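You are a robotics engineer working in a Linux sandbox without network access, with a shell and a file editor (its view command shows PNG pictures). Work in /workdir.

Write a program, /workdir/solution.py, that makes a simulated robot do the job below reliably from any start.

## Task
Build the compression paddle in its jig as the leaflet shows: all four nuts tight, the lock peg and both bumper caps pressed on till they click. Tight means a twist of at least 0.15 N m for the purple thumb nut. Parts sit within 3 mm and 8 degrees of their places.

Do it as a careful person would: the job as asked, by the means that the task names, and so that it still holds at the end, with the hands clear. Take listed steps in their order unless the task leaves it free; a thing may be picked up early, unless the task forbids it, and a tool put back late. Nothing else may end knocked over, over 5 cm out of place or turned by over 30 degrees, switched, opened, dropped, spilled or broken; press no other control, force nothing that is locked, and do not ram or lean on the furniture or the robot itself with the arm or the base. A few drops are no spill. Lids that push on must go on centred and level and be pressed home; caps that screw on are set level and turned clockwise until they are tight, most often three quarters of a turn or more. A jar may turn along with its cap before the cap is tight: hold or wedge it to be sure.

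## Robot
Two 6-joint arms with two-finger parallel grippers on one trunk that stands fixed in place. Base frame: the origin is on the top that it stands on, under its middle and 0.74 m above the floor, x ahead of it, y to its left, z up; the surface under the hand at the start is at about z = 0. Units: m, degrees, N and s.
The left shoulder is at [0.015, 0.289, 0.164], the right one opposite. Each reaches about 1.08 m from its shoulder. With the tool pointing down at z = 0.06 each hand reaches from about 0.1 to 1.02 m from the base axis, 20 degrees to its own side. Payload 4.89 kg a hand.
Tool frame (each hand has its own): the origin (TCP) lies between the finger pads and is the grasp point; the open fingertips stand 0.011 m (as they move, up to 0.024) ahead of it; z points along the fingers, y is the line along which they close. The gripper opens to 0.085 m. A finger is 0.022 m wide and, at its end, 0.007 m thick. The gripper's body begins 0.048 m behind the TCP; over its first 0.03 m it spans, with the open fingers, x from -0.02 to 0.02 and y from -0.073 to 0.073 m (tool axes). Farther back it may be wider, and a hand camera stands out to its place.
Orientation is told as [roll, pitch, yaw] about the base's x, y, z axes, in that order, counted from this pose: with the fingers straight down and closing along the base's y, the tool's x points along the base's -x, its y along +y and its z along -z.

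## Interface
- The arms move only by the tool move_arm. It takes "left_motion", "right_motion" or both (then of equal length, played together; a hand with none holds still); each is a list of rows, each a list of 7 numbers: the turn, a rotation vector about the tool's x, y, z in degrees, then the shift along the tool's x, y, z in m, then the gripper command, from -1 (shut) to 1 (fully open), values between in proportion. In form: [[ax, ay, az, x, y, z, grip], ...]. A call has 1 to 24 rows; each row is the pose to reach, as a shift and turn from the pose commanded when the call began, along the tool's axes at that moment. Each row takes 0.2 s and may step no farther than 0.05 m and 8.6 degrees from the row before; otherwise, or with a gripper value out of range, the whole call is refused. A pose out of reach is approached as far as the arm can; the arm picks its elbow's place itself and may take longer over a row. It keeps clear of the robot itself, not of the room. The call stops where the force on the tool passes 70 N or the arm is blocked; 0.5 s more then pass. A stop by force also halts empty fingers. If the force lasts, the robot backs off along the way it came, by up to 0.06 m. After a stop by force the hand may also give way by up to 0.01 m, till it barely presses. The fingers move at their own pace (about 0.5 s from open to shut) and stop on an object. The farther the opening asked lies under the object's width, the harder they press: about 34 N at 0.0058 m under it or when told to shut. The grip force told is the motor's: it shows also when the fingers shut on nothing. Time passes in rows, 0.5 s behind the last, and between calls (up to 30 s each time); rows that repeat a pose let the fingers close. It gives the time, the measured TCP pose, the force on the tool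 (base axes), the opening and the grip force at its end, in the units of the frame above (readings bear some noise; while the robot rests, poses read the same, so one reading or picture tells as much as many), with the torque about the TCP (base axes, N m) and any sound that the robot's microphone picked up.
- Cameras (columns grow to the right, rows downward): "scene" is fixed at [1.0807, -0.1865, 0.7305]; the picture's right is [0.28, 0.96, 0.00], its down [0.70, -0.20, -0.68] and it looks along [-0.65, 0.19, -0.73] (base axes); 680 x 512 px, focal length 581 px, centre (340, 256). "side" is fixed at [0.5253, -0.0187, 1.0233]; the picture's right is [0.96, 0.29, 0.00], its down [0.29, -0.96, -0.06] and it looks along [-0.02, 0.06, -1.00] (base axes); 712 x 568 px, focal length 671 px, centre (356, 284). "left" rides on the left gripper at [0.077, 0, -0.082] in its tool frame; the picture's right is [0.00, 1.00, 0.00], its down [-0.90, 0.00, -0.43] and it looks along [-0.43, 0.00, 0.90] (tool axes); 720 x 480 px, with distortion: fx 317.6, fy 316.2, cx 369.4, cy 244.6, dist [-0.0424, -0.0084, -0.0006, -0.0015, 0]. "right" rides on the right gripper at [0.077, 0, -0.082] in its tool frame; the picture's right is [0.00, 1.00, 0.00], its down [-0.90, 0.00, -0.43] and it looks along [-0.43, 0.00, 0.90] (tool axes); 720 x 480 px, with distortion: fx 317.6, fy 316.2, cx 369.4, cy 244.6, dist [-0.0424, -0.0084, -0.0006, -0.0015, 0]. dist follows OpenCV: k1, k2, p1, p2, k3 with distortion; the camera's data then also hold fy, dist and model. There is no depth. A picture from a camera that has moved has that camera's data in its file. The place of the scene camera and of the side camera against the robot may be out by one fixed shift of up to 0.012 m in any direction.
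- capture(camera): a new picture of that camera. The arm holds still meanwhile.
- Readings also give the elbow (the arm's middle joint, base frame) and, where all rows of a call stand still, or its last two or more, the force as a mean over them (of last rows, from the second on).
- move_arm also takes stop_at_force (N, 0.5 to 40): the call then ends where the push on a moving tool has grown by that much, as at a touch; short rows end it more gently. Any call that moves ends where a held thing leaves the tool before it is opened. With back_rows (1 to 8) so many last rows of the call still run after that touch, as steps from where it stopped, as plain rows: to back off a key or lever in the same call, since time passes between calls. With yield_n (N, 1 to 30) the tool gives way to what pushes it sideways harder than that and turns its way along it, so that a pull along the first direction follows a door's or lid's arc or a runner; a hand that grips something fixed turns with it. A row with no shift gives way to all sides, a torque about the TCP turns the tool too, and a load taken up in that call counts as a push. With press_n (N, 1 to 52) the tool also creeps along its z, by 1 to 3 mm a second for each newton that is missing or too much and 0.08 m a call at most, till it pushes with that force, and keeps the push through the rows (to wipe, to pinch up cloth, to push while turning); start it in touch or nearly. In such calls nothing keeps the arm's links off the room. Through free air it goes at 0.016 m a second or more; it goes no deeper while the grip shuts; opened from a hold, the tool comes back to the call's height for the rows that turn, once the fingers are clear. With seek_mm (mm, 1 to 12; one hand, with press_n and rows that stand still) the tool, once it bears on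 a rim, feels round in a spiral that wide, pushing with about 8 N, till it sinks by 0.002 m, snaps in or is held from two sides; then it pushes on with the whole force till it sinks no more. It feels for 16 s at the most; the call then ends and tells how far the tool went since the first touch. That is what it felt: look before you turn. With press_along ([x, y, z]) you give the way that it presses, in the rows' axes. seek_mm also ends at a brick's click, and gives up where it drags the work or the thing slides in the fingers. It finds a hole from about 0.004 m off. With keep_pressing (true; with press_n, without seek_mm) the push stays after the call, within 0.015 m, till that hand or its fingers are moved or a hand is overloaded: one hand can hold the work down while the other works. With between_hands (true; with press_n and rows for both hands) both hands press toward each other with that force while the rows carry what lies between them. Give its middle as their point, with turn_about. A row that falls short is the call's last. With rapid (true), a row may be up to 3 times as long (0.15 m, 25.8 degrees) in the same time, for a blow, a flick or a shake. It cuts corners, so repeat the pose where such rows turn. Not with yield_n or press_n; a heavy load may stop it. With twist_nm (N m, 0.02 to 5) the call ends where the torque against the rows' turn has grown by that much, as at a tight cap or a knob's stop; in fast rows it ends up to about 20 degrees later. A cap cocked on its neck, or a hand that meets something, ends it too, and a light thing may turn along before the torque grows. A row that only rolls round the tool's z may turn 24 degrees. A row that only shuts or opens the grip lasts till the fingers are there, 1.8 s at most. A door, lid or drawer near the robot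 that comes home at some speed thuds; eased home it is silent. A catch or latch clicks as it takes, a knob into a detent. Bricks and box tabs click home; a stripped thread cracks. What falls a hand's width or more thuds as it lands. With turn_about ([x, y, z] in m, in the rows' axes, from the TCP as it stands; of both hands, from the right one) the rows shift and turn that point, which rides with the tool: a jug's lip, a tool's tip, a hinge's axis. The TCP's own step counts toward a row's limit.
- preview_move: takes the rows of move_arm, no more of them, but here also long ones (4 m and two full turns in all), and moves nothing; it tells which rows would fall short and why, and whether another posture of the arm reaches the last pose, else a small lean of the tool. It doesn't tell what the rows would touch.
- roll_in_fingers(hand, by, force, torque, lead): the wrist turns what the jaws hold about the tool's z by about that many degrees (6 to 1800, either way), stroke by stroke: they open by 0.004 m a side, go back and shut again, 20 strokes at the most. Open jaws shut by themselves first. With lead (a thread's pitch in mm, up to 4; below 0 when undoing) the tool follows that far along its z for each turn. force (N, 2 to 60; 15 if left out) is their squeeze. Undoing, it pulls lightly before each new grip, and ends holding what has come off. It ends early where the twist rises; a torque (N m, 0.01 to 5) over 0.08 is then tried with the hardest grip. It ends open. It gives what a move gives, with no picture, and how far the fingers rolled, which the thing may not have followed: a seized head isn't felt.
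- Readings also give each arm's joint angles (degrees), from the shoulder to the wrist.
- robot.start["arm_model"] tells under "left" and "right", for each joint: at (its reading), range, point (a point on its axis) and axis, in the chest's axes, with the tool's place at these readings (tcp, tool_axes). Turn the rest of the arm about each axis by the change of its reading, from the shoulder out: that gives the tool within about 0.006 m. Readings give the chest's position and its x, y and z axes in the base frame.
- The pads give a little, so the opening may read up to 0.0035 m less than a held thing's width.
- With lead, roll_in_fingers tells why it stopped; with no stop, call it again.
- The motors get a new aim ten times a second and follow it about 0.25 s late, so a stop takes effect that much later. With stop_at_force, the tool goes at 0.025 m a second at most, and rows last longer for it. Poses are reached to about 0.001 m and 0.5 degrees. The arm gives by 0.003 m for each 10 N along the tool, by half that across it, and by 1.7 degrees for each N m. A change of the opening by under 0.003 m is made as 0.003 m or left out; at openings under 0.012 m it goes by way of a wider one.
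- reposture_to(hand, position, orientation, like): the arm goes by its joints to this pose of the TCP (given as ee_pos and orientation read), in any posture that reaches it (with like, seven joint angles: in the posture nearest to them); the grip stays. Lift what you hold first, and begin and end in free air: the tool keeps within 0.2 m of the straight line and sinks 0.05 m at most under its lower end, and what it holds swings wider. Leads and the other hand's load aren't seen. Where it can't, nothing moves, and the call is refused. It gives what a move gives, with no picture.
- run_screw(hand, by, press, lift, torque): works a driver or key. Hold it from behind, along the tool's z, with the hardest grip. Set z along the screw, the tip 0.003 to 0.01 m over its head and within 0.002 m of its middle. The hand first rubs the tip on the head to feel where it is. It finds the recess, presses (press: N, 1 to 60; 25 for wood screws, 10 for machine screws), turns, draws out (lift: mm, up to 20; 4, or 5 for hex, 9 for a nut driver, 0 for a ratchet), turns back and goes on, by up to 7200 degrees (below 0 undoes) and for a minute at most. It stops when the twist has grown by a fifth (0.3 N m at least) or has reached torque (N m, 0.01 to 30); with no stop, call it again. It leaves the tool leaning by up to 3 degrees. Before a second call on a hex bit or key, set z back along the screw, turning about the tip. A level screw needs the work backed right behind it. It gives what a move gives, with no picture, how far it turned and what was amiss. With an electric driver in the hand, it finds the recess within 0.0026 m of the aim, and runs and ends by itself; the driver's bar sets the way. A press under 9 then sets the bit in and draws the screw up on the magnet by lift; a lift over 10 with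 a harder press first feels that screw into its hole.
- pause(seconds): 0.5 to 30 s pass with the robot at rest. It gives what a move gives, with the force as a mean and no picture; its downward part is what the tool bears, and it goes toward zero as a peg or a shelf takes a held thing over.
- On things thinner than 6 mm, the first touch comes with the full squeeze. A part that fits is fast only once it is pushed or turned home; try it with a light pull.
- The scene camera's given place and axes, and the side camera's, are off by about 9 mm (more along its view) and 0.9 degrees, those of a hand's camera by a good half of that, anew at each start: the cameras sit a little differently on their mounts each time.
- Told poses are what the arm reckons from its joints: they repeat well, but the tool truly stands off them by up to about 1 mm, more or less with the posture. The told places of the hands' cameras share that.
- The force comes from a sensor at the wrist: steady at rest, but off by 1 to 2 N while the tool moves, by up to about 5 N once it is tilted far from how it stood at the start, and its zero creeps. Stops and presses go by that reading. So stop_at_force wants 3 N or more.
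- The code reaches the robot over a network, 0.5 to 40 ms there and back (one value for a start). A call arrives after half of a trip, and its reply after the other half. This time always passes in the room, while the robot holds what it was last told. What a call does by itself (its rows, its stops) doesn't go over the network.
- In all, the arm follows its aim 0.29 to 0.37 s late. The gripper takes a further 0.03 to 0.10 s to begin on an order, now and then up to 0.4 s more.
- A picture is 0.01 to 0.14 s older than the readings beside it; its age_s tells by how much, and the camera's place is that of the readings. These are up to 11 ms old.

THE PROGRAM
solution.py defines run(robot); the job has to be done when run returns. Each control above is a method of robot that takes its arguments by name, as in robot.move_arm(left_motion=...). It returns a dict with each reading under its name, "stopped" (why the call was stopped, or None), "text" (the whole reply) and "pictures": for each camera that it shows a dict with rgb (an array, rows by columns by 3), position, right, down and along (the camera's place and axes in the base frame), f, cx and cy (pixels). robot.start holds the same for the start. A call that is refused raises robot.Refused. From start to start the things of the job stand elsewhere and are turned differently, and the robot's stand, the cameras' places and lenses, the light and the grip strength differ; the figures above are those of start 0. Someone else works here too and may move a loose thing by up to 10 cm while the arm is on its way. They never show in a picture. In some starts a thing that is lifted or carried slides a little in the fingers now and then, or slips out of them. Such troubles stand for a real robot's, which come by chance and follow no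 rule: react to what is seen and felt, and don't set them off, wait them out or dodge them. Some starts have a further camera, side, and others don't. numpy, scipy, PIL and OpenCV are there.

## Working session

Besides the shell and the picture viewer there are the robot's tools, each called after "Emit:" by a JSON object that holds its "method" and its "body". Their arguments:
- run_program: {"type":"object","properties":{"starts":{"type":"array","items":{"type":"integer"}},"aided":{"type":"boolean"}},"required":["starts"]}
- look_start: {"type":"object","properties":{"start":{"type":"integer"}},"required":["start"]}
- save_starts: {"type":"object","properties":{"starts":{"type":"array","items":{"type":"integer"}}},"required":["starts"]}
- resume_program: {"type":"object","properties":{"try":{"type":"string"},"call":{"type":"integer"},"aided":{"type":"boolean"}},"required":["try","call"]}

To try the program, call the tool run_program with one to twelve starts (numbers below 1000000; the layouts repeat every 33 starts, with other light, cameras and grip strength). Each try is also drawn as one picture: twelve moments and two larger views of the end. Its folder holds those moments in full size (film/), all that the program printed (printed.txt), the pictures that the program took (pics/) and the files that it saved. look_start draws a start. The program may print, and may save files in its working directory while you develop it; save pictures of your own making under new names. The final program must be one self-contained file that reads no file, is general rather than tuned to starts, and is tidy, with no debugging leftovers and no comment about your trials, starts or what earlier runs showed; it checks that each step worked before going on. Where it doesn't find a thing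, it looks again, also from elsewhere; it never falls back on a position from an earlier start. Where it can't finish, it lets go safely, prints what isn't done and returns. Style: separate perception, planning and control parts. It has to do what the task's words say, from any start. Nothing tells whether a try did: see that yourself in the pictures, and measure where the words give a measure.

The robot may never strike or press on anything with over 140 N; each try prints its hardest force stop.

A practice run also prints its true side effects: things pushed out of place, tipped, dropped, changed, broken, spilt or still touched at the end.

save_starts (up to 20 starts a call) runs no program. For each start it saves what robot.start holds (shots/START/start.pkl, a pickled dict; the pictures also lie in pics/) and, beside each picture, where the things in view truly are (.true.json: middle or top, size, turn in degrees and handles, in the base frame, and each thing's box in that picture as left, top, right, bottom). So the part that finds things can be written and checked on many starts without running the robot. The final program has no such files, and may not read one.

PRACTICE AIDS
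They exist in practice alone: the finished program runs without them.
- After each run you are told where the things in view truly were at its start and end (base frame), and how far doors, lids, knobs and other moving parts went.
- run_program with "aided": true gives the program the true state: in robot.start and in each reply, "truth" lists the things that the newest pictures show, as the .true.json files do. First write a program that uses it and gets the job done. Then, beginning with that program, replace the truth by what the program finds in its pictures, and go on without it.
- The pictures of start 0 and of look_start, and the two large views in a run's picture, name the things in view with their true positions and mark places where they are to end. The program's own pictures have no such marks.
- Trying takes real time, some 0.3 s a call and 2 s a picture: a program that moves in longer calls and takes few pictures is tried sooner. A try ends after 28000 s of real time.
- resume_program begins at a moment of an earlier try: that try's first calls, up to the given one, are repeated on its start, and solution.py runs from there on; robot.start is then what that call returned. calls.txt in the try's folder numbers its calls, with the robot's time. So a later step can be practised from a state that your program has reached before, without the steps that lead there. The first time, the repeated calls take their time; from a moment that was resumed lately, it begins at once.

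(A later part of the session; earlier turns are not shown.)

```bash
cd /workdir; cat src/0_head.py src/a_geometry.py src/b_shapes.py src/bb_colour.py src/c_view.py
```

```text
"""Builds the compression paddle in its jig, in the order of the leaflet.

Perception finds things in the hand cameras' pictures and keeps a model of the bench. Planning chooses grasps and
routes that keep the whole arm clear of that model. Control moves one hand. The job ties them together and checks
each step before it goes on.
"""
import re
from functools import cached_property, lru_cache
from itertools import islice, product

import cv2
import numpy as np
from scipy import ndimage
from scipy.spatial import cKDTree
from scipy.spatial.transform import Rotation

# ---------------------------------------------------------------------------
# Geometry
# ---------------------------------------------------------------------------
MM = 0.001
X_AXIS, Y_AXIS, UP = np.eye(3)
FINGERS_DOWN = np.diag([-1.0, 1.0, -1.0])
SIDES = (-1, 1)


def unit(v):
    v = np.asarray(v, float)
    return v / np.linalg.norm(v, axis=-1, keepdims=True)


def wrap(degrees):
    return (degrees + 180.0) % 360.0 - 180.0


def heading(degrees):
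    return np.array([np.cos(np.radians(degrees)), np.sin(np.radians(degrees)), 0.0])


def bearing(v):
    return float(np.degrees(np.arctan2(v[1], v[0])))


def turn(axis, degrees):
    return Rotation.from_rotvec(np.asarray(axis, float) * np.radians(degrees)).as_matrix()


def flat_distance(a, b):
    return float(np.hypot(a[0] - b[0], a[1] - b[1]))


def padded(rows, value):
    return np.c_[rows, np.full(len(rows), value)]


class Pose:
    """A rigid placement: axes R (columns) and origin p."""

    def __init__(self, p=(0, 0, 0), R=None):
        self.p = np.array(p, float)
        self.R = np.eye(3) if R is None else np.array(R, float)

    @staticmethod
    def level(p, yaw=0.0):
        return Pose(p, turn(UP, yaw))

    def __matmul__(self, other):
        return Pose(self.at(other.p), self.R @ other.R)

    def at(self, points):
        return np.asarray(points, float) @ self.R.T + self.p

    def local(self, points):
        return (np.asarray(points, float) - self.p) @ self.R

    def inverse(self):
        return Pose(-self.p @ self.R, self.R.T)

    def shifted(self, shift):
        return Pose(self.p + shift, self.R)

    def raised(self, height):
        return self.shifted(UP * height)

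    def at_height(self, z):
        return Pose([self.p[0], self.p[1], z], self.R)

    def nudged(self, step):
        """Shift by step[:3] and turn by step[3:] (radians) about the origin, in the outer axes."""
        return Pose(self.p + step[:3], Rotation.from_rotvec(step[3:]).as_matrix() @ self.R)

    def angle_to(self, other):
        return float(np.degrees(Rotation.from_matrix(self.R.T @ other.R).magnitude()))

    @property
    def yaw(self):
        return bearing(self.R[:, 0])

    @property
    def tilt(self):
        return float(np.degrees(np.arccos(np.clip(self.R[2, 2], -1, 1))))


# ---------------------------------------------------------------------------
# Shapes: solids with sampled edges, to be matched against pictures
# ---------------------------------------------------------------------------
class Edges:
    """Points on edges, with the edge's direction, the two faces that meet there, and the way out of face A."""
    FIELDS = ("point", "along", "face_a", "face_b", "out")

    def __init__(self, point, along, face_a, face_b, out):
        self.point = np.atleast_2d(np.asarray(point, float))
        self.along, self.face_a, self.face_b, self.out = (
            np.broadcast_to(v, self.point.shape) for v in (along, face_a, face_b, out))

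    @staticmethod
    def join(items):
        return Edges(*(np.concatenate([getattr(e, f) for e in items]) for f in Edges.FIELDS))

    def __getitem__(self, chosen):
        return Edges(*(getattr(self, f)[chosen] for f in Edges.FIELDS))


def spaced(length, spacing):
    count = max(2, int(length / spacing + 0.37))
    return (np.arange(count) + 0.5) / count


def straight_edge(a, b, face_a, face_b, spacing, trim):
    a, b = np.asarray(a, float), np.asarray(b, float)
    length = np.linalg.norm(b - a)
    trim = min(trim, 0.3 * length)
    s = trim + spaced(length - 2 * trim, spacing) * (length - 2 * trim)
    return Edges(a + np.outer(s, unit(b - a)), unit(b - a), face_a, face_b, face_b)


def round_edge(x, y, z, radius, face_z, spacing, bore=False):
    angle = 2 * np.pi * spaced(2 * np.pi * radius, spacing)
    radial = np.c_[np.cos(angle), np.sin(angle), 0 * angle]
    side = -radial if bore else radial
    return Edges(radial * radius + [x, y, z], np.cross(UP, radial), UP * face_z, side, side)


def slab_span(origin, direction, low, high):
    with np.errstate(divide="ignore", invalid="ignore"):
        a, b = (low - origin) / direction, (high - origin) / direction
    return np.minimum(a, b), np.maximum(a, b)


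class Box:
    """Sizes in mm. `edges` is "top" (round the top face), "skyline" (those of them on the outline), "all" or "none"."""

    def __init__(self, x, y, z, edges="all", spacing=2.0, trim=1.0):
        self.low, self.high = (np.array(v, float) * MM for v in zip(sorted(x), sorted(y), sorted(z)))
        self.mode, self.spacing, self.trim = edges, spacing * MM, trim * MM

    def edges(self, eye):
        if self.mode == "none":
            return []
        (x0, y0, z0), (x1, y1, z1) = self.low, self.high
        corners = [(x0, y0), (x1, y0), (x1, y1), (x0, y1)]
        sides = [-Y_AXIS, X_AXIS, Y_AXIS, -X_AXIS]
        found = []
        for i, (a, b) in enumerate(zip(corners, corners[1:] + corners[:1])):
            if self.mode != "skyline" or sides[i] @ (eye - (*a, z1)) < 0:
                found.append(straight_edge((*a, z1), (*b, z1), UP, sides[i], self.spacing, self.trim))
            if self.mode == "all":
                found.append(straight_edge((*a, z0), (*b, z0), sides[i], -UP, self.spacing, self.trim))
                for one, two in ((sides[i], sides[i - 1]), (sides[i - 1], sides[i])):
                    if one @ (eye - (*a, z0)) > 0 >= two @ (eye - (*a, z0)):
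                        found.append(straight_edge((*a, z0), (*a, z1), one, two, self.spacing, self.trim))
        return found

    def blocks(self, start, direction, margin):
        near, far = slab_span(start, direction, self.low - margin, self.high + margin)
        return np.maximum(np.nanmax(near, axis=1), 0) < np.minimum(np.nanmin(far, axis=1), 1)

    def corners(self):
        return np.array(list(product(*zip(self.low, self.high))))

    def skin(self, spacing):
        counts = np.ceil((self.high - self.low) / spacing).astype(int) + 1
        points = np.array(list(product(*map(np.linspace, self.low, self.high, counts))))
        return points[np.any((points == self.low) | (points == self.high), axis=1)]


class Cylinder:
    """Upright in its part's frame; sizes in mm. `edges` is "top", "sides", "all" or "none"."""

    def __init__(self, x, y, radius, z, edges="all", spacing=1.0, open_top=False):
        self.centre, self.radius, self.z = np.array([x, y]) * MM, radius * MM, np.array(z) * MM
        self.mode, self.spacing, self.ends = edges, spacing * MM, self.z[:1] if open_top else self.z

    def edges(self, eye):
        found = []
        for z, outward in zip(self.z, SIDES):
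            if self.mode == "all" or self.mode == "top" and outward > 0:
                rim = round_edge(*self.centre, z, self.radius, outward, self.spacing)
                faces_eye = self.mode == "top" or outward * (eye[2] - z) > 0.1 * np.linalg.norm(eye)
                found.append(rim if faces_eye else Edges(rim.point, rim.along, rim.face_b, rim.face_a, rim.face_a))
        offset = eye[:2] - self.centre
        reach = np.linalg.norm(offset)
        if self.mode in ("sides", "all") and reach > 1.5 * self.radius:
            for sign in (-1, 1):
                radial = heading(bearing(offset) + sign * np.degrees(np.arccos(self.radius / reach)))
                base = np.r_[self.centre, 0] + radial * self.radius
                line = straight_edge(base + UP * self.z[0], base + UP * self.z[1], unit(np.r_[offset, 0]), radial,
                                     self.spacing, 0.5 * MM)
                found.append(Edges(line.point, line.along, line.face_a, -line.face_a, radial))
        return found

    def blocks(self, start, direction, margin):
        o, d = start[:, :2] - self.centre, direction[:, :2]
        a = np.maximum((d * d).sum(1), 1e-12)
        b = (o * d).sum(1)
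        square = b * b - a * ((o * o).sum(1) - (self.radius + margin) ** 2)
        root = np.sqrt(np.maximum(square, 0))
        near, far = slab_span(start[:, 2], direction[:, 2], self.z[0] - margin, self.z[1] + margin)
        near, far = np.maximum(near, (-b - root) / a), np.minimum(far, (-b + root) / a)
        return (square > 0) & (np.maximum(near, 0) < np.minimum(far, 1))

    def corners(self):
        return np.concatenate([round_edge(*self.centre, z, self.radius, 1, self.radius / 4).point for z in self.z])

    def skin(self, spacing):
        heights = np.linspace(*self.z, int(np.ceil((self.z[1] - self.z[0]) / spacing)) + 1)
        rings = [(z, self.radius) for z in heights] + list(product(self.ends, np.arange(0, self.radius, spacing)))
        return np.concatenate([round_edge(*self.centre, z, radius, 1, spacing).point for z, radius in rings])


class Rim:
    """A circle on an upward face: the mouth of a bore, or the outer edge of a ring. Sizes in mm."""

    def __init__(self, x, y, radius, z, bore=True, spacing=1.0):
        self.circle = round_edge(x * MM, y * MM, z * MM, radius * MM, 1, spacing * MM, bore)

    def edges(self, eye):
        return [self.circle]


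def turned_surface(profile, spacing=1.0):
    """Points, normals and areas on the surface whose profile runs through these radii and heights (mm)."""
    rows = []
    for a, b in zip(np.array(profile[:-1], float), np.array(profile[1:], float)):
        length, (outward, upward) = np.linalg.norm(b - a), unit(b - a)
        shares = spaced(length, spacing)
        for radius, z in a + np.outer(shares, b - a):
            radial = round_edge(0, 0, 0, 1, 1, spacing / radius).point
            area = 2 * np.pi * radius * length / (len(radial) * len(shares)) * MM ** 2
            rows.append(padded(np.c_[(radial * radius + UP * z) * MM, radial * upward - UP * outward], area))
    return np.split(np.concatenate(rows), [3, 6], axis=1)


class Shape:
    """A thing's solids and rims, each with the name of its colour."""

    def __init__(self, *pieces, spacing=4.0):
        self.pieces, self.spacing = pieces, spacing * MM
        self.solids = [piece for _, piece in pieces if not isinstance(piece, Rim)]

    @cached_property
    def skin(self):
        return np.concatenate([solid.skin(self.spacing) for solid in self.solids])

    @cached_property
    def corners(self):
        return np.concatenate([solid.corners() for solid in self.solids])

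    @cached_property
    def bounds(self):
        """The low and the high corners of the boxes round the solids."""
        corners = [solid.corners() for solid in self.solids]
        return np.array([c.min(0) for c in corners]), np.array([c.max(0) for c in corners])

    def hides(self, points, eye, margin=0.0, skip=None):
        hidden = np.zeros(len(points), bool)
        for solid in self.solids:
            if solid is not skip:
                hidden |= solid.blocks(points, eye - points, margin)
        return hidden

    def visible_edges(self, eye):
        """The edges seen from `eye` (in the part's frame), and the colour on the face A side of each point."""
        found, colours = [Edges(np.zeros((0, 3)), UP, UP, UP, UP)], []
        for colour, solid in self.pieces:
            items = solid.edges(eye)
            if not items:
                continue
            edges = Edges.join(items)
            sight = unit(eye - edges.point)
            edges = edges[(edges.face_a * sight).sum(1) > 0.08]
            if colour != "clear":
                start = edges.point + 0.8 * MM * unit(eye - edges.point)
                edges = edges[~self.hides(start, eye, 0.2 * MM, skip=solid)]
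            found.append(edges)
            colours += [colour] * len(edges.point)
        return Edges.join(found), np.array(colours)


# ---------------------------------------------------------------------------
# Perception: colours, balanced on the green table top
# ---------------------------------------------------------------------------
TABLE_RGB = np.array([125.0, 152.0, 138.0])
LUMA = np.array([0.299, 0.587, 0.114])
HUES = {  # middle hue, half width, least saturation
    "orange": (22, 11, 0.50),
    "red": (358, 12, 0.52),
    "yellow": (49, 12, 0.48),
    "teal": (176, 14, 0.42),
    "purple": (312, 36, 0.19),
    "blue": (216, 15, 0.33),
}


def ramp(value, zero, one):
    return np.clip((value - zero) / (one - zero), 0, 1)


def table_gain(pictures):
    """The factors for red, green and blue that give the table its standard colour."""
    pixels = np.concatenate([rgb[::6, ::6].reshape(-1, 3) for rgb in pictures]).astype(float)
    red, green, blue = pixels.T
    chosen = (green > 1.08 * red) & (green > blue) & (red > 0.62 * green) & (green > 50)
    return TABLE_RGB / np.median(pixels[chosen], axis=0) if chosen.sum() > 100 else np.ones(3)


def membership(colour, rgb):
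    """How much, from 0 to 1, each pixel has the named colour."""
    hsv = cv2.cvtColor(np.ascontiguousarray(rgb, np.float32).reshape(1, -1, 3), cv2.COLOR_RGB2HSV)
    hue, saturation, value = np.moveaxis(hsv.reshape(rgb.shape), -1, 0)
    if colour in HUES:
        middle, width, least = HUES[colour]
        return (ramp(np.abs(wrap(hue - middle)), width + 4, width - 2) * ramp(saturation, least - 0.08, least + 0.06)
                * ramp(value, 12, 24))
    green = ramp((rgb[..., 1] - 0.5 * (rgb[..., 0] + rgb[..., 2])) / (value + 10), 0.05, 0.10)
    if colour == "table":
        return green * ramp(saturation, 0.42, 0.32) * ramp(value, 35, 55)
    neutral = ramp(saturation, 0.34, 0.22) * (1 - green)
    if colour == "dark":
        return neutral * ramp(value, 135, 105)
    return neutral * ramp(value, 35, 60)


def edge_belief(colour, inner, outer):
    """How much the colours on both sides of a step look like the end of a face of this colour."""
    fall = (inner - outer) @ LUMA
    if colour == "clear":
        return ramp(fall, 0, 6)
    if colour == "steel":
        return np.maximum(membership("grey", inner), ramp(fall, -2, -10))
    inside = membership(colour, inner)
    if colour == "dark":
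        return inside * ramp(fall, -5, -25)
    if colour == "grey":
        return inside * np.maximum(ramp(fall, -2, 12), 0.4 * ramp(np.abs(fall), 4, 20))
    return inside * np.maximum(1 - membership("grey" if colour == "paper" else colour, outer), 0.35 * ramp(fall, 3, 12))


# ---------------------------------------------------------------------------
# Perception: pictures of a hand camera
# ---------------------------------------------------------------------------
def fingertip_reach(opening):
    """How far the fingertips stand ahead of the tool's origin."""
    return float(np.interp(opening, [0.0, 0.02, 0.04, 0.06, 0.085], [0.024, 0.024, 0.0225, 0.0188, 0.011]))


def gripper(opening):
    """The gripper's body and fingers in the tool's frame."""
    gap, ahead = opening / MM / 2, fingertip_reach(opening) / MM
    boxes = [Box((-20, 20), (-58 - gap / 2.8, 58 + gap / 2.8), (-80, -48)), Box((-38, 38), (-42, 42), (-140, -74))]
    for side in SIDES:
        boxes += [Box((-11, 11), (side * gap, side * (gap + 7.5)), (ahead - 38, ahead)),
                  Box((-14, 14), (side * (gap + 4), side * (gap + 16)), (ahead - 40, ahead - 15)),
                  Box((-20, 20), (side * (gap - 1), side * (gap + 32)), (-56, ahead - 37))]
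    return Shape(*(("black", box) for box in boxes))


class Lens:
    """A hand camera's place on its tool and its colour balance; both are measured during the job."""
    NOMINAL = Pose([0.077, 0, -0.082], np.c_[Y_AXIS, unit([-0.9026, 0, -0.4305]), unit([-0.4305, 0, 0.9026])])

    def __init__(self):
        self.mount, self.gain = self.NOMINAL, np.ones(3)


class View:
    """One picture, with the pose of the tool and the opening of its fingers."""

    def __init__(self, picture, tool, opening, lens):
        self.raw, self.tool, self.opening, self.lens = picture["rgb"], tool, opening, lens
        self.focal = np.array([picture["f"], picture.get("fy", picture["f"])])
        self.centre = np.array([picture["cx"], picture["cy"]])
        self.dist = np.asarray(picture.get("dist", np.zeros(5)), float)

    @property
    def camera(self):
        return self.tool @ self.lens.mount

    def distort(self, x, y):
        k1, k2, p1, p2, k3 = self.dist
        r2 = np.minimum(x * x + y * y, 2.6)
        radial = 1 + r2 * (k1 + r2 * (k2 + r2 * k3))
        return (x * radial + 2 * p1 * x * y + p2 * (r2 + 2 * x * x),
                y * radial + 2 * p2 * x * y + p1 * (r2 + 2 * y * y))

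    def project(self, points, camera=None):
        q = (camera or self.camera).local(points)
        depth = np.maximum(q[..., 2], 0.01)
        return np.stack(self.distort(q[..., 0] / depth, q[..., 1] / depth), -1) * self.focal + self.centre

    def ray(self, pixel):
        aim = (np.asarray(pixel, float) - self.centre) / self.focal
        xy = aim.copy()
        for _ in range(12):
            xy += aim - self.distort(*xy)
        return self.camera.R @ np.r_[xy, 1]

    def shows(self, point, border=8):
        hidden = gripper(self.opening).hides(self.tool.local([point]), self.lens.mount.p, 2 * MM)[0]
        return bool(self.contains(self.project(point), border)) and not hidden

    def contains(self, pixels, border=3):
        height, width = self.raw.shape[:2]
        return np.all((pixels > border) & (pixels < np.array([width, height]) - 1 - border), -1)

    def sample(self, pixels):
        """The balanced colours at these pixels."""
        where = [pixels[..., 1], pixels[..., 0]]
        return np.stack([ndimage.map_coordinates(self.raw[..., c], where, float, order=1, mode="nearest")
                         for c in range(3)], -1) * self.lens.gain

    def silhouette(self, solids, pose):
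        """The mask of the pixels that these solids cover."""
        mask = np.zeros(self.raw.shape[:2], np.uint8)
        for solid in solids:
            pixels = np.clip(self.project(pose.at(solid.corners())), -4000, 4000)
            cv2.fillConvexPoly(mask, cv2.convexHull(np.round(pixels * 16).astype(np.int32)), 1, cv2.LINE_8, 4)
        return mask

    def open_area(self, screens=()):
        """The mask of the pixels that show neither the gripper nor one of the screens (shape, pose)."""
        covered = cv2.dilate(self.silhouette(gripper(self.opening).solids, self.tool), np.ones((7, 7), np.uint8))
        for shape, pose in screens:
            covered |= self.silhouette(shape.solids, pose)
        return 1 - covered


class TopView:
    """Pictures laid onto level planes over a square of the bench, as maps of colours."""

    def __init__(self, views, centre, half, cell, screens=()):
        self.views, self.cell, self.corner = views, cell, np.asarray(centre[:2]) - half
        steps = np.arange(int(2 * half / cell) + 1) * cell
        self.xy = np.stack(np.meshgrid(steps, steps), -1) + self.corner
        self.areas = [view.open_area(screens) for view in views]
        self.planes, self.layers = {}, {}

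    def plane(self, z):
        """For each picture, the colours that it shows on the plane and how well it shows them."""
        if z not in self.planes:
            points = np.dstack([self.xy, np.full(self.xy.shape[:2], z)])
            self.planes[z] = []
            for view, area in zip(self.views, self.areas):
                pixels, sight = view.project(points).astype(np.float32), view.camera.p - points
                smooth = cv2.GaussianBlur(view.raw, (0, 0), 0.6)
                weight = (cv2.remap(area, pixels, None, cv2.INTER_NEAREST)
                          * np.maximum(sight[..., 2], 0) ** 2 / (sight ** 2).sum(-1) ** 3)
                self.planes[z].append((cv2.remap(smooth, pixels, None, cv2.INTER_LINEAR), weight.astype(np.float32)))
        return self.planes[z]

    def seen(self, z):
        return (sum(weight for _, weight in self.plane(z)) > 0).astype(np.float32)

    def layer(self, colour, z):
        """How much each cell has the colour; "bare" is the table or a tray."""
        if colour == "bare":
            return self.layer("table", z) + self.layer("blue", z)
        if (colour, z) not in self.layers:
            total = sum(membership(colour, rgb * view.lens.gain.astype(np.float32)) * weight
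                        for view, (rgb, weight) in zip(self.views, self.plane(z)))
            self.layers[colour, z] = total / (sum(weight for _, weight in self.plane(z)) + np.float32(1e-9))
        return self.layers[colour, z]

    def read(self, layer, points):
        cells = (np.atleast_2d(points)[:, :2] - self.corner) / self.cell
        return ndimage.map_coordinates(layer, [cells[:, 1], cells[:, 0]], order=1)

    def mean_over(self, layer, offsets):
        """For each cell, the layer's mean over the points at these offsets from it."""
        cells = np.round(offsets / self.cell).astype(int)
        reach = np.abs(cells).max()
        kernel = np.zeros((2 * reach + 1, 2 * reach + 1), np.float32)
        np.add.at(kernel, (cells[:, 1] + reach, cells[:, 0] + reach), 1 / len(cells))
        return cv2.filter2D(layer, -1, kernel, borderType=cv2.BORDER_CONSTANT)

    def search(self, pattern, lift=0.0, count=6):
        """The best places of a pattern, as (score, x and y, yaw)."""
        best, best_yaw = np.zeros(self.xy.shape[:2], np.float32), np.zeros(self.xy.shape[:2])
        for yaw in pattern.yaws:
            score = 1.0
            for colour, z, points, zero, one in pattern.zones:
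                mean = self.mean_over(self.layer(colour, z * MM + lift), points @ turn(UP, yaw)[:2, :2].T * MM)
                score = score * ramp(mean, zero, one)
            best_yaw[score > best] = yaw
            best = np.maximum(best, score)
        best, found = cv2.GaussianBlur(best, (0, 0), 0.7), []
        while len(found) < count and best.max() > pattern.least:
            cell = np.unravel_index(best.argmax(), best.shape)
            found.append((float(best[cell]), self.xy[cell], float(best_yaw[cell])))
            offsets = (self.xy - self.xy[cell]) @ turn(UP, best_yaw[cell])[:2, :2]
            best[np.all(np.abs(offsets) < np.array(pattern.room) * MM, -1)] = 0
        return found
```

```bash
cd /workdir; cat src/d_parts.py src/e_fit.py
```

```text
# ---------------------------------------------------------------------------
# Perception: what the things look like (mm; each stands on z = 0 of its own frame)
# ---------------------------------------------------------------------------
class Pattern:
    """A thing's look from above.

    Each zone is (colour, height, points, share that scores 0, share that scores 1); the zones' scores multiply.
    `room` holds the half sizes within which no second one is sought, `least` the lowest score of a find.
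    """

    def __init__(self, zones, yaws, room, least):
        self.zones, self.yaws, self.room, self.least = zones, yaws, room, least


def patch(x, y, step=1.0):
    return np.array(list(product(*(np.linspace(a, b, int(abs(b - a) / step) + 1) for a, b in (x, y)))))


def ring(inner, outer, y=0.0):
    points = patch((-outer, outer), (-outer, outer))
    return points[(np.hypot(*points.T) >= inner) & (np.hypot(*points.T) <= outer)] + (0, y)


def frame(x, y, width, step=1.0):
    points = patch((-x - width, x + width), (-y - width, y + width), step)
    return points[(np.abs(points[:, 0]) >= x) | (np.abs(points[:, 1]) >= y)]


def mirrored(points):
    return np.r_[points, points * (-1, 1)]


def on_leaflet(x, height):
    """The strip of the leaning sheet that lies at this height."""
    return patch(x, (-height * LEAFLET_SLANT - 2, -height * LEAFLET_SLANT + 2), 2.0)


TRAY_FLOOR = 4 * MM
TRAY = Shape(("blue", Box((-110, 110), (-140, 140), (0, 12), "skyline", 4.0, 14.0)))
TRAY_RIM = Shape(*(("blue", Box((s * 106, s * 110), (-140, 140), (8, 12))) for s in SIDES),
                 *(("blue", Box((-110, 110), (s * 136, s * 140), (8, 12))) for s in SIDES))
TRAY_PATTERN = Pattern([("blue", 12, frame(96, 126, 10, 2.0), 0.0, 1.0),
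                        ("blue", 12, frame(114, 144, 10, 2.0), 0.8, 0.0)], range(0, 180, 3), (150, 180), 0.35)

LEAFLET_LEAN = 26.8
LEAFLET_SLANT = np.tan(np.radians(LEAFLET_LEAN))
SHEET = Shape(("paper", Box((-210, 210), (-297, 0), (-0.5, 0), "top", 5.0, 5.0)), spacing=10.0)
SHEET_ON_LEAFLET = Pose(R=turn(X_AXIS, LEAFLET_LEAN - 90))
LEAFLET_PATTERN = Pattern([("grey", 12, on_leaflet((-205, 205), 12), 0.2, 1.0),
                           ("grey", 60, on_leaflet((-205, 205), 60), 0.2, 1.0),
                           ("bare", 0, patch((-205, 205), (6, 16), 2.0), 0.0, 1.0),
                           ("table", 12, mirrored(on_leaflet((218, 240), 12)), 0.0, 1.0)],
                          range(0, 360, 3), (200, 100), 0.25)


class Kind:
    """A kind of thing; `width` is what the fingers span.

    A kind with a `profile` is round about its z: it has a `radius`, is that thick over the heights of its `waist`,
    and lies on its side at `lying_tilt`.
    """

    def __init__(self, name, colour, shape, pattern, width, height, two_ended=False, profile=None, lying_tilt=90):
        self.name, self.colour, self.shape, self.pattern = name, colour, shape, pattern
        self.width, self.height, self.two_ended, self.radius = width * MM, height * MM, two_ended, None
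        if profile:
            self.radius, self.surface, self.lying_tilt = self.width / 2, turned_surface(profile), lying_tilt
            self.waist = np.linspace(*(z * MM for radius, z in profile if radius == width / 2), 15)


def round_kind(name, colour, radius, height, waist, *rims, two_ended=False):
    shape = Shape((colour, Cylinder(0, 0, radius, waist)), (colour, Cylinder(0, 0, radius - 1, (0, height), "none")),
                  *((colour, rim) for rim in rims))
    profile = [(0, 0), (radius - 1, 0), *((radius, z) for z in waist), (radius - 1, height), (0, height)]
    gap = max(1.5 * radius, 15)
    pattern = Pattern([(colour, 12, ring(0, 0.85 * radius), 0.1, 1.0), (colour, 12, ring(gap, gap + 5), 0.6, 0.0)],
                      [0], (gap, gap), 0.25)
    return Kind(name, colour, shape, pattern, 2 * radius, height, two_ended, profile)


JIG_FLOOR = 9 * MM
JIG = Kind("jig", "dark", Shape(
    ("dark", Box((-95, 95), (-93, 93), (0, 8.75), "skyline", 3.0, 5.0)),
    ("orange", Rim(0, -43, 44.7, 17, bore=False, spacing=3.0)),
    ("orange", Cylinder(0, -43, 44.7, (9, 17), "none")),
    *(("orange", Box((s * 51, s * 69), y, (9, 35), "none")) for s in SIDES for y in ((-61, -55), (-31, -25))),
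    *(("orange", Box((s * 50, s * 82), (30, 84), (9, 19.5), "none")) for s in SIDES), spacing=6.0),
    Pattern([("dark", 9, patch((-85, 85), (-83, 83), 4.0), 0.2, 0.9), ("bare", 9, frame(105, 103, 8, 4.0), 0.0, 1.0),
             ("orange", 17, ring(36, 49, -43), 0.0, 0.4)], range(0, 360, 4), (90, 90), 0.1), 186, 9)

CUP = Kind("cup", "purple", Shape(
    *(("purple", Box((s * 34, s * 70.8), (-10.9, 10.9), (18, 28), "top", 1.2)) for s in SIDES),
    *(("grey", Cylinder(s * 60, 0, 3, (28, 46), "none")) for s in SIDES),
    ("grey", Cylinder(0, 0, 40, (0, 29), "none", open_top=True)),
    ("clear", Rim(0, 0, 20.2, 3.5, spacing=2.0)), ("clear", Rim(0, 0, 18.8, 3.5, bore=False, spacing=2.0))),
    Pattern([("purple", 28, patch((42, 69), (-9, 9)), 0.2, 0.9), ("purple", 28, patch((-69, -42), (-9, 9)), 0.2, 0.9),
             ("purple", 28, ring(0, 32), 0.5, 0.0), ("purple", 28, mirrored(frame(16, 16, 6) + (60, 0)), 0.7, 0.1)],
            range(0, 180, 3), (90, 60), 0.2), 80, 28)

BLOCK = Kind("block", "grey", Shape(
    ("grey", Box((-75, 75), (-20, 20), (0, 28), "top")),
    *(("grey", Rim(s * 30, 0, 6.45, 28)) for s in SIDES),
    *(("grey", Cylinder(s * 60, 0, 3, (28, 46), "none")) for s in SIDES),
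    ("grey", Cylinder(0, 0, 4, (28, 36), "none"))),
    Pattern([("grey", 28, patch((-73, 73), (-18, 18), 2.0), 0.5, 1.0), ("grey", 28, frame(79, 24, 8, 2.0), 0.7, 0.0),
             ("bare", 14, frame(88, 33, 8, 2.0), 0.0, 0.6)], range(0, 180, 3), (90, 35), 0.2), 40, 28)

ARM_HOLES, ARM_POST = (64.75, -35.25), -68.75
ARM = Kind("side arm", "grey", Shape(
    ("grey", Box((-78.9, 78.9), (-9.05, 9.05), (0, 12), "top", 1.5)),
    *(("grey", Rim(x, 0, 3.7, 12, spacing=0.7)) for x in ARM_HOLES),
    ("grey", Cylinder(ARM_POST, 0, 4, (12, 20), "none"))),
    Pattern([("grey", 12, patch((-77, 77), (-7, 7)), 0.3, 1.0), ("grey", 12, frame(82, 12, 6), 0.5, 0.0),
             ("grey", 12, patch((83, 91), (-7, 7)), 1.3, 0.0), ("grey", 12, patch((-91, -83), (-7, 7)), 1.3, 0.0),
             ("bare", 6, frame(85, 15, 6), 0.0, 0.6)], range(0, 180, 2), (100, 15), 0.15), 18, 12, two_ended=True)

NUT = round_kind("nut", "purple", 12, 14, (0.3, 13.3), Rim(0, 0, 3.2, 14, spacing=0.7))
CAP = round_kind("cap", "teal", 8.5, 14, (0, 12.8), two_ended=True)
RED_PIN = round_kind("red pin", "red", 6, 24, (1.1, 22.8))
YELLOW_PIN = round_kind("yellow pin", "yellow", 6, 24, (1.1, 22.8))

PEG_BORE = 4.1 * MM
PEG = Kind("lock peg", "grey", Shape(
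    ("steel", Cylinder(0, 0, 9, (0, 14.5))), ("steel", Cylinder(0, 0, 5, (14.5, 21.5), "sides")),
    ("steel", Cylinder(0, 0, 8, (21.5, 27.3))), ("steel", Cylinder(0, 0, 5.1, (27.3, 30), "top", 0.6))),
    Pattern([("grey", 18, ring(0, 8), 0.05, 0.6), ("grey", 18, ring(22, 27), 0.7, 0.1)], [0], (20, 20), 0.25),
    18, 30, two_ended=True, lying_tilt=94,
    profile=[(0, 0), (9, 0), (9, 14.5), (5, 14.5), (5, 21.5), (8, 21.5), (8, 27.5), (5.3, 30), (0, 30)])

DECKS = {JIG: JIG_FLOOR, CUP: 3.5 * MM, BLOCK: 28 * MM, ARM: 12 * MM}  # where a thing dropped on these comes to rest
PARTS = {CUP: 1, BLOCK: 1, ARM: 2, NUT: 4, CAP: 2, RED_PIN: 1, YELLOW_PIN: 1, PEG: 1}


# ---------------------------------------------------------------------------
# Perception: fitting a shape's edges to pictures
# ---------------------------------------------------------------------------
class Matches:
    """Model points (in the thing's frame) with the picture's edge found for each."""

    def __init__(self, view, points, pixels, normals, weights, looked_for):
        self.view, self.points, self.pixels, self.normals = view, points, pixels, normals
        self.weights, self.looked_for = weights, looked_for

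    def misfit(self, pose, camera=None):
        return ((self.view.project(pose.at(self.points), camera) - self.pixels) * self.normals).sum(1)


def edges_in_sight(view, shape, pose, border, screens):
    eye = view.camera.p
    edges, colours = shape.visible_edges(pose.local(eye))
    world = pose.at(edges.point)
    clear = view.contains(view.project(world), border)
    for screen, place in [(gripper(view.opening), view.tool), *screens]:
        clear &= ~screen.hides(place.local(world + 1.5 * MM * unit(eye - world)), place.local(eye), 0.7 * MM)
    return edges[clear], colours[clear]


def match_edges(view, shape, pose, reach, screens=()):
    """Look across each visible edge of the shape, up to `reach` pixels, for the colour step that ends its face."""
    edges, colours = edges_in_sight(view, shape, pose, reach + 4, screens)
    pixels = view.project(pose.at(edges.point))
    if not len(pixels):
        return Matches(view, edges.point, pixels, pixels, np.zeros(0), 0)
    tangent = unit(view.project(pose.at(edges.point + 1e-4 * edges.along)) - pixels + 1e-12)
    normal = np.c_[-tangent[:, 1], tangent[:, 0]]
    outward = view.project(pose.at(edges.point + 1e-4 * edges.out)) - pixels
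    normal *= np.where((normal * outward).sum(1) < 0, -1, 1)[:, None]

    step, pad = 0.5, 5
    offsets = np.arange(-int(reach / step) - pad, int(reach / step) + pad + 1) * step
    line = pixels[:, None] + offsets[None, :, None] * normal[:, None]
    profile = sum(view.sample(line + k * tangent[:, None]) for k in (-0.8, 0, 0.8)) / 3
    slope = ndimage.gaussian_filter1d(profile, 1.2, axis=1, order=1, mode="nearest") / step
    luma = slope @ LUMA
    strength = np.sqrt(luma ** 2 + 0.35 * ((slope - luma[..., None]) ** 2).sum(-1))
    inner, outer = profile[:, 1:-2 * pad + 1], profile[:, 2 * pad - 1:-1]
    belief = np.zeros(inner.shape[:2])
    for colour in set(colours):
        belief[colours == colour] = edge_belief(colour, inner[colours == colour], outer[colours == colour])
    before, here, after = (strength[:, pad + k:strength.shape[1] - pad + k] for k in (-1, 0, 1))
    score = (here >= before) * (here > after) * belief * here / (here + 8.0) * (here > 1.5)
    score *= np.exp(-0.5 * (offsets[pad:-pad] / (0.8 * reach)) ** 2)
    rows, best = np.arange(len(score)), score.argmax(1)
    a, b, c = before[rows, best], here[rows, best], after[rows, best]
    shift = offsets[pad:-pad][best] + step * 0.5 * (a - c) / np.minimum(a - 2 * b + c, -1e-6)
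    found = score[rows, best] > 0.05
    weights = belief[rows, best] * b / (b + 5.0)
    return Matches(view, edges.point[found], (pixels + shift[:, None] * normal)[found], normal[found],
                   weights[found], len(pixels))


def improve(misfit, unknowns, freedom, weights, reach):
    """Robust Gauss-Newton steps; `freedom` tells how far from zero each unknown may be."""
    residual = misfit(unknowns)
    jacobian = np.stack([(misfit(unknowns + 1e-6 * e) - residual) / 1e-6 for e in np.eye(len(unknowns))], 1)
    step = np.zeros(len(unknowns))
    for scale in np.geomspace(reach, max(0.7, reach / 3), 6):
        left = residual + jacobian @ step
        w = weights / (1 + (left / scale) ** 2) ** 2
        normal = jacobian.T @ (jacobian * w[:, None]) + np.diag(freedom ** -2)
        step -= np.linalg.solve(normal, jacobian.T @ (w * left) + (unknowns + step) * freedom ** -2)
    return unknowns + step


class Fit:
    """A fitted pose, with the number and the share of the looked-for edge points that agree with it."""

    def __init__(self, pose, agreeing, looked_for):
        self.pose, self.agreeing, self.share = pose, agreeing, agreeing / max(looked_for, 1)


def freedom_of(x=0.0, y=0.0, z=0.0, roll=0.0, pitch=0.0, yaw=0.0):
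    """How far a pose may shift (mm) and turn (degrees) in a fit."""
    return np.r_[np.array([x, y, z]) * MM, np.radians([roll, pitch, yaw])] + 1e-7


ON_SURFACE = freedom_of(x=20, y=20, yaw=15)


def fit_pose(views, shape, start, freedom=ON_SURFACE, axes=np.eye(3), reaches=(8, 5, 3, 2), screens=(), pivot=None):
    """Refine a pose by its edges, shifting it along the given axes and turning it about the pivot."""
    pivot = start.p if pivot is None else pivot

    def placed(step):
        R = Rotation.from_rotvec(axes @ step[3:]).as_matrix()
        return Pose(pivot + axes @ step[:3] + R @ (start.p - pivot), R @ start.R)

    def misfit(step):
        return np.concatenate([m.misfit(placed(step)) for m in matches])

    total = np.zeros(6)
    for reach in reaches:
        matches = [match_edges(view, shape, placed(total), reach, screens) for view in views]
        weights = np.concatenate([m.weights for m in matches])
        if len(weights) < 8:
            return Fit(start, 0, 1)
        total = improve(misfit, total, freedom, weights, reach)
    agreeing = int(((np.abs(misfit(total)) < 1.0) & (weights > 0.15)).sum())
    return Fit(placed(total), agreeing, sum(m.looked_for for m in matches))


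def calibrate(views, jig, screens=()):
    """Find the camera's true place on its tool, and the jig's pose, from pictures of the jig taken from all sides."""
    lens = views[0].lens
    freedom = np.r_[freedom_of(5, 5, 5, 1, 1, 1), freedom_of(x=20, y=20, yaw=5)]

    def misfit(step):
        mount, place = lens.NOMINAL.nudged(step[:6]), jig.nudged(step[6:])
        return np.concatenate([m.misfit(place, m.view.tool @ mount) for m in matches])

    total = np.zeros(12)
    rough = [fit_pose([view], JIG.shape, jig, freedom_of(20, 20, 10, yaw=5), reaches=(20, 12, 6, 3), screens=screens)
             for view in views]
    matches = [match_edges(view, JIG.shape, fit.pose, 2, screens) for view, fit in zip(views, rough)]
    for reach in (20, 6, 4, 2, 2):
        total = improve(misfit, total, freedom, np.concatenate([m.weights for m in matches]), reach)
        lens.mount = lens.NOMINAL.nudged(total[:6])
        matches = [match_edges(view, JIG.shape, jig.nudged(total[6:]), max(2, reach / 2), screens) for view in views]
    return Fit(jig.nudged(total[6:]), int((np.abs(misfit(total)) < 1.0).sum()), sum(m.looked_for for m in matches))


class Blob:
    """The patch of a round part's own colour near a point, in a window of half pixels.

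    The steel peg has no colour of its own: it shows that of the bench, except where it mirrors the room above.
    """

    def __init__(self, view, kind, point):
        self.view, self.kind = view, kind
        size = int(0.03 * view.focal[0] / np.linalg.norm(view.camera.p - point))
        self.corner = np.round(view.project(point)) - size
        pixels = np.stack(np.meshgrid(*[np.arange(0, 2 * size, 0.5)] * 2), -1) + self.corner
        rgb = view.sample(pixels)
        own = 1 - sum(membership(name, rgb) for name in ("table", *HUES)) if kind is PEG else membership(kind.colour, rgb)
        in_sight = ndimage.map_coordinates(view.open_area(), [pixels[..., 1], pixels[..., 0]], order=0)
        seen = ndimage.binary_opening(own * in_sight > 0.5, iterations=2)
        labels, _ = ndimage.label(ndimage.binary_dilation(seen, iterations=max(1, size // (6 if kind is PEG else 12))))
        central = labels[seen & (np.linalg.norm(pixels - self.corner - size, axis=-1) < 0.4 * size)]
        self.mask = ndimage.binary_fill_holes(seen & (labels == np.bincount(central, minlength=1).argmax()))
        self.sight = view.ray(pixels[self.mask].mean(0) if self.mask.any() else self.corner + size)

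    def at_height(self, z):
        """The point at this height that is seen in the patch's middle."""
        eye = self.view.camera.p
        return eye + self.sight * (z - eye[2]) / self.sight[2]

    def expected(self, pose):
        """The points of the part that belong to its patch, and the pixels that each stands for."""
        points, normals, areas = self.kind.surface
        eye = pose.local(self.view.camera.p)
        sight = unit(eye - points)
        facing = (normals * sight).sum(1)
        shown = facing > 0
        if self.kind is PEG:
            bore = (points[:, 2] < MM) & (np.hypot(points[:, 0], points[:, 1]) < PEG_BORE)
            shown &= bore | ((2 * facing[:, None] * normals - sight) @ pose.R[2] > -0.15)
            shown &= ~PEG.shape.hides(points + 0.3 * MM * normals, eye)
        world = pose.at(points[shown])
        depth = self.view.camera.local(world)[:, 2]
        scale = self.view.focal.prod() * np.linalg.norm(world - self.view.camera.p, axis=1) / depth ** 3
        return world, (areas[:, 0] * facing)[shown] * scale

    def match(self, pose):
        """Slide a pose level onto the patch; the fit's share is the overlap of the two."""
        world, areas = self.expected(pose)
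        middle = np.average(world, 0, areas)
        shift = self.at_height(middle[2]) - middle
        cells = 2 * (self.view.project(world + shift) - self.corner)
        common = areas @ ndimage.map_coordinates(self.mask, cells.T[::-1], float, order=1)
        return Fit(pose.shifted(shift), common, areas.sum() + self.mask.sum() / 4 - common)
```

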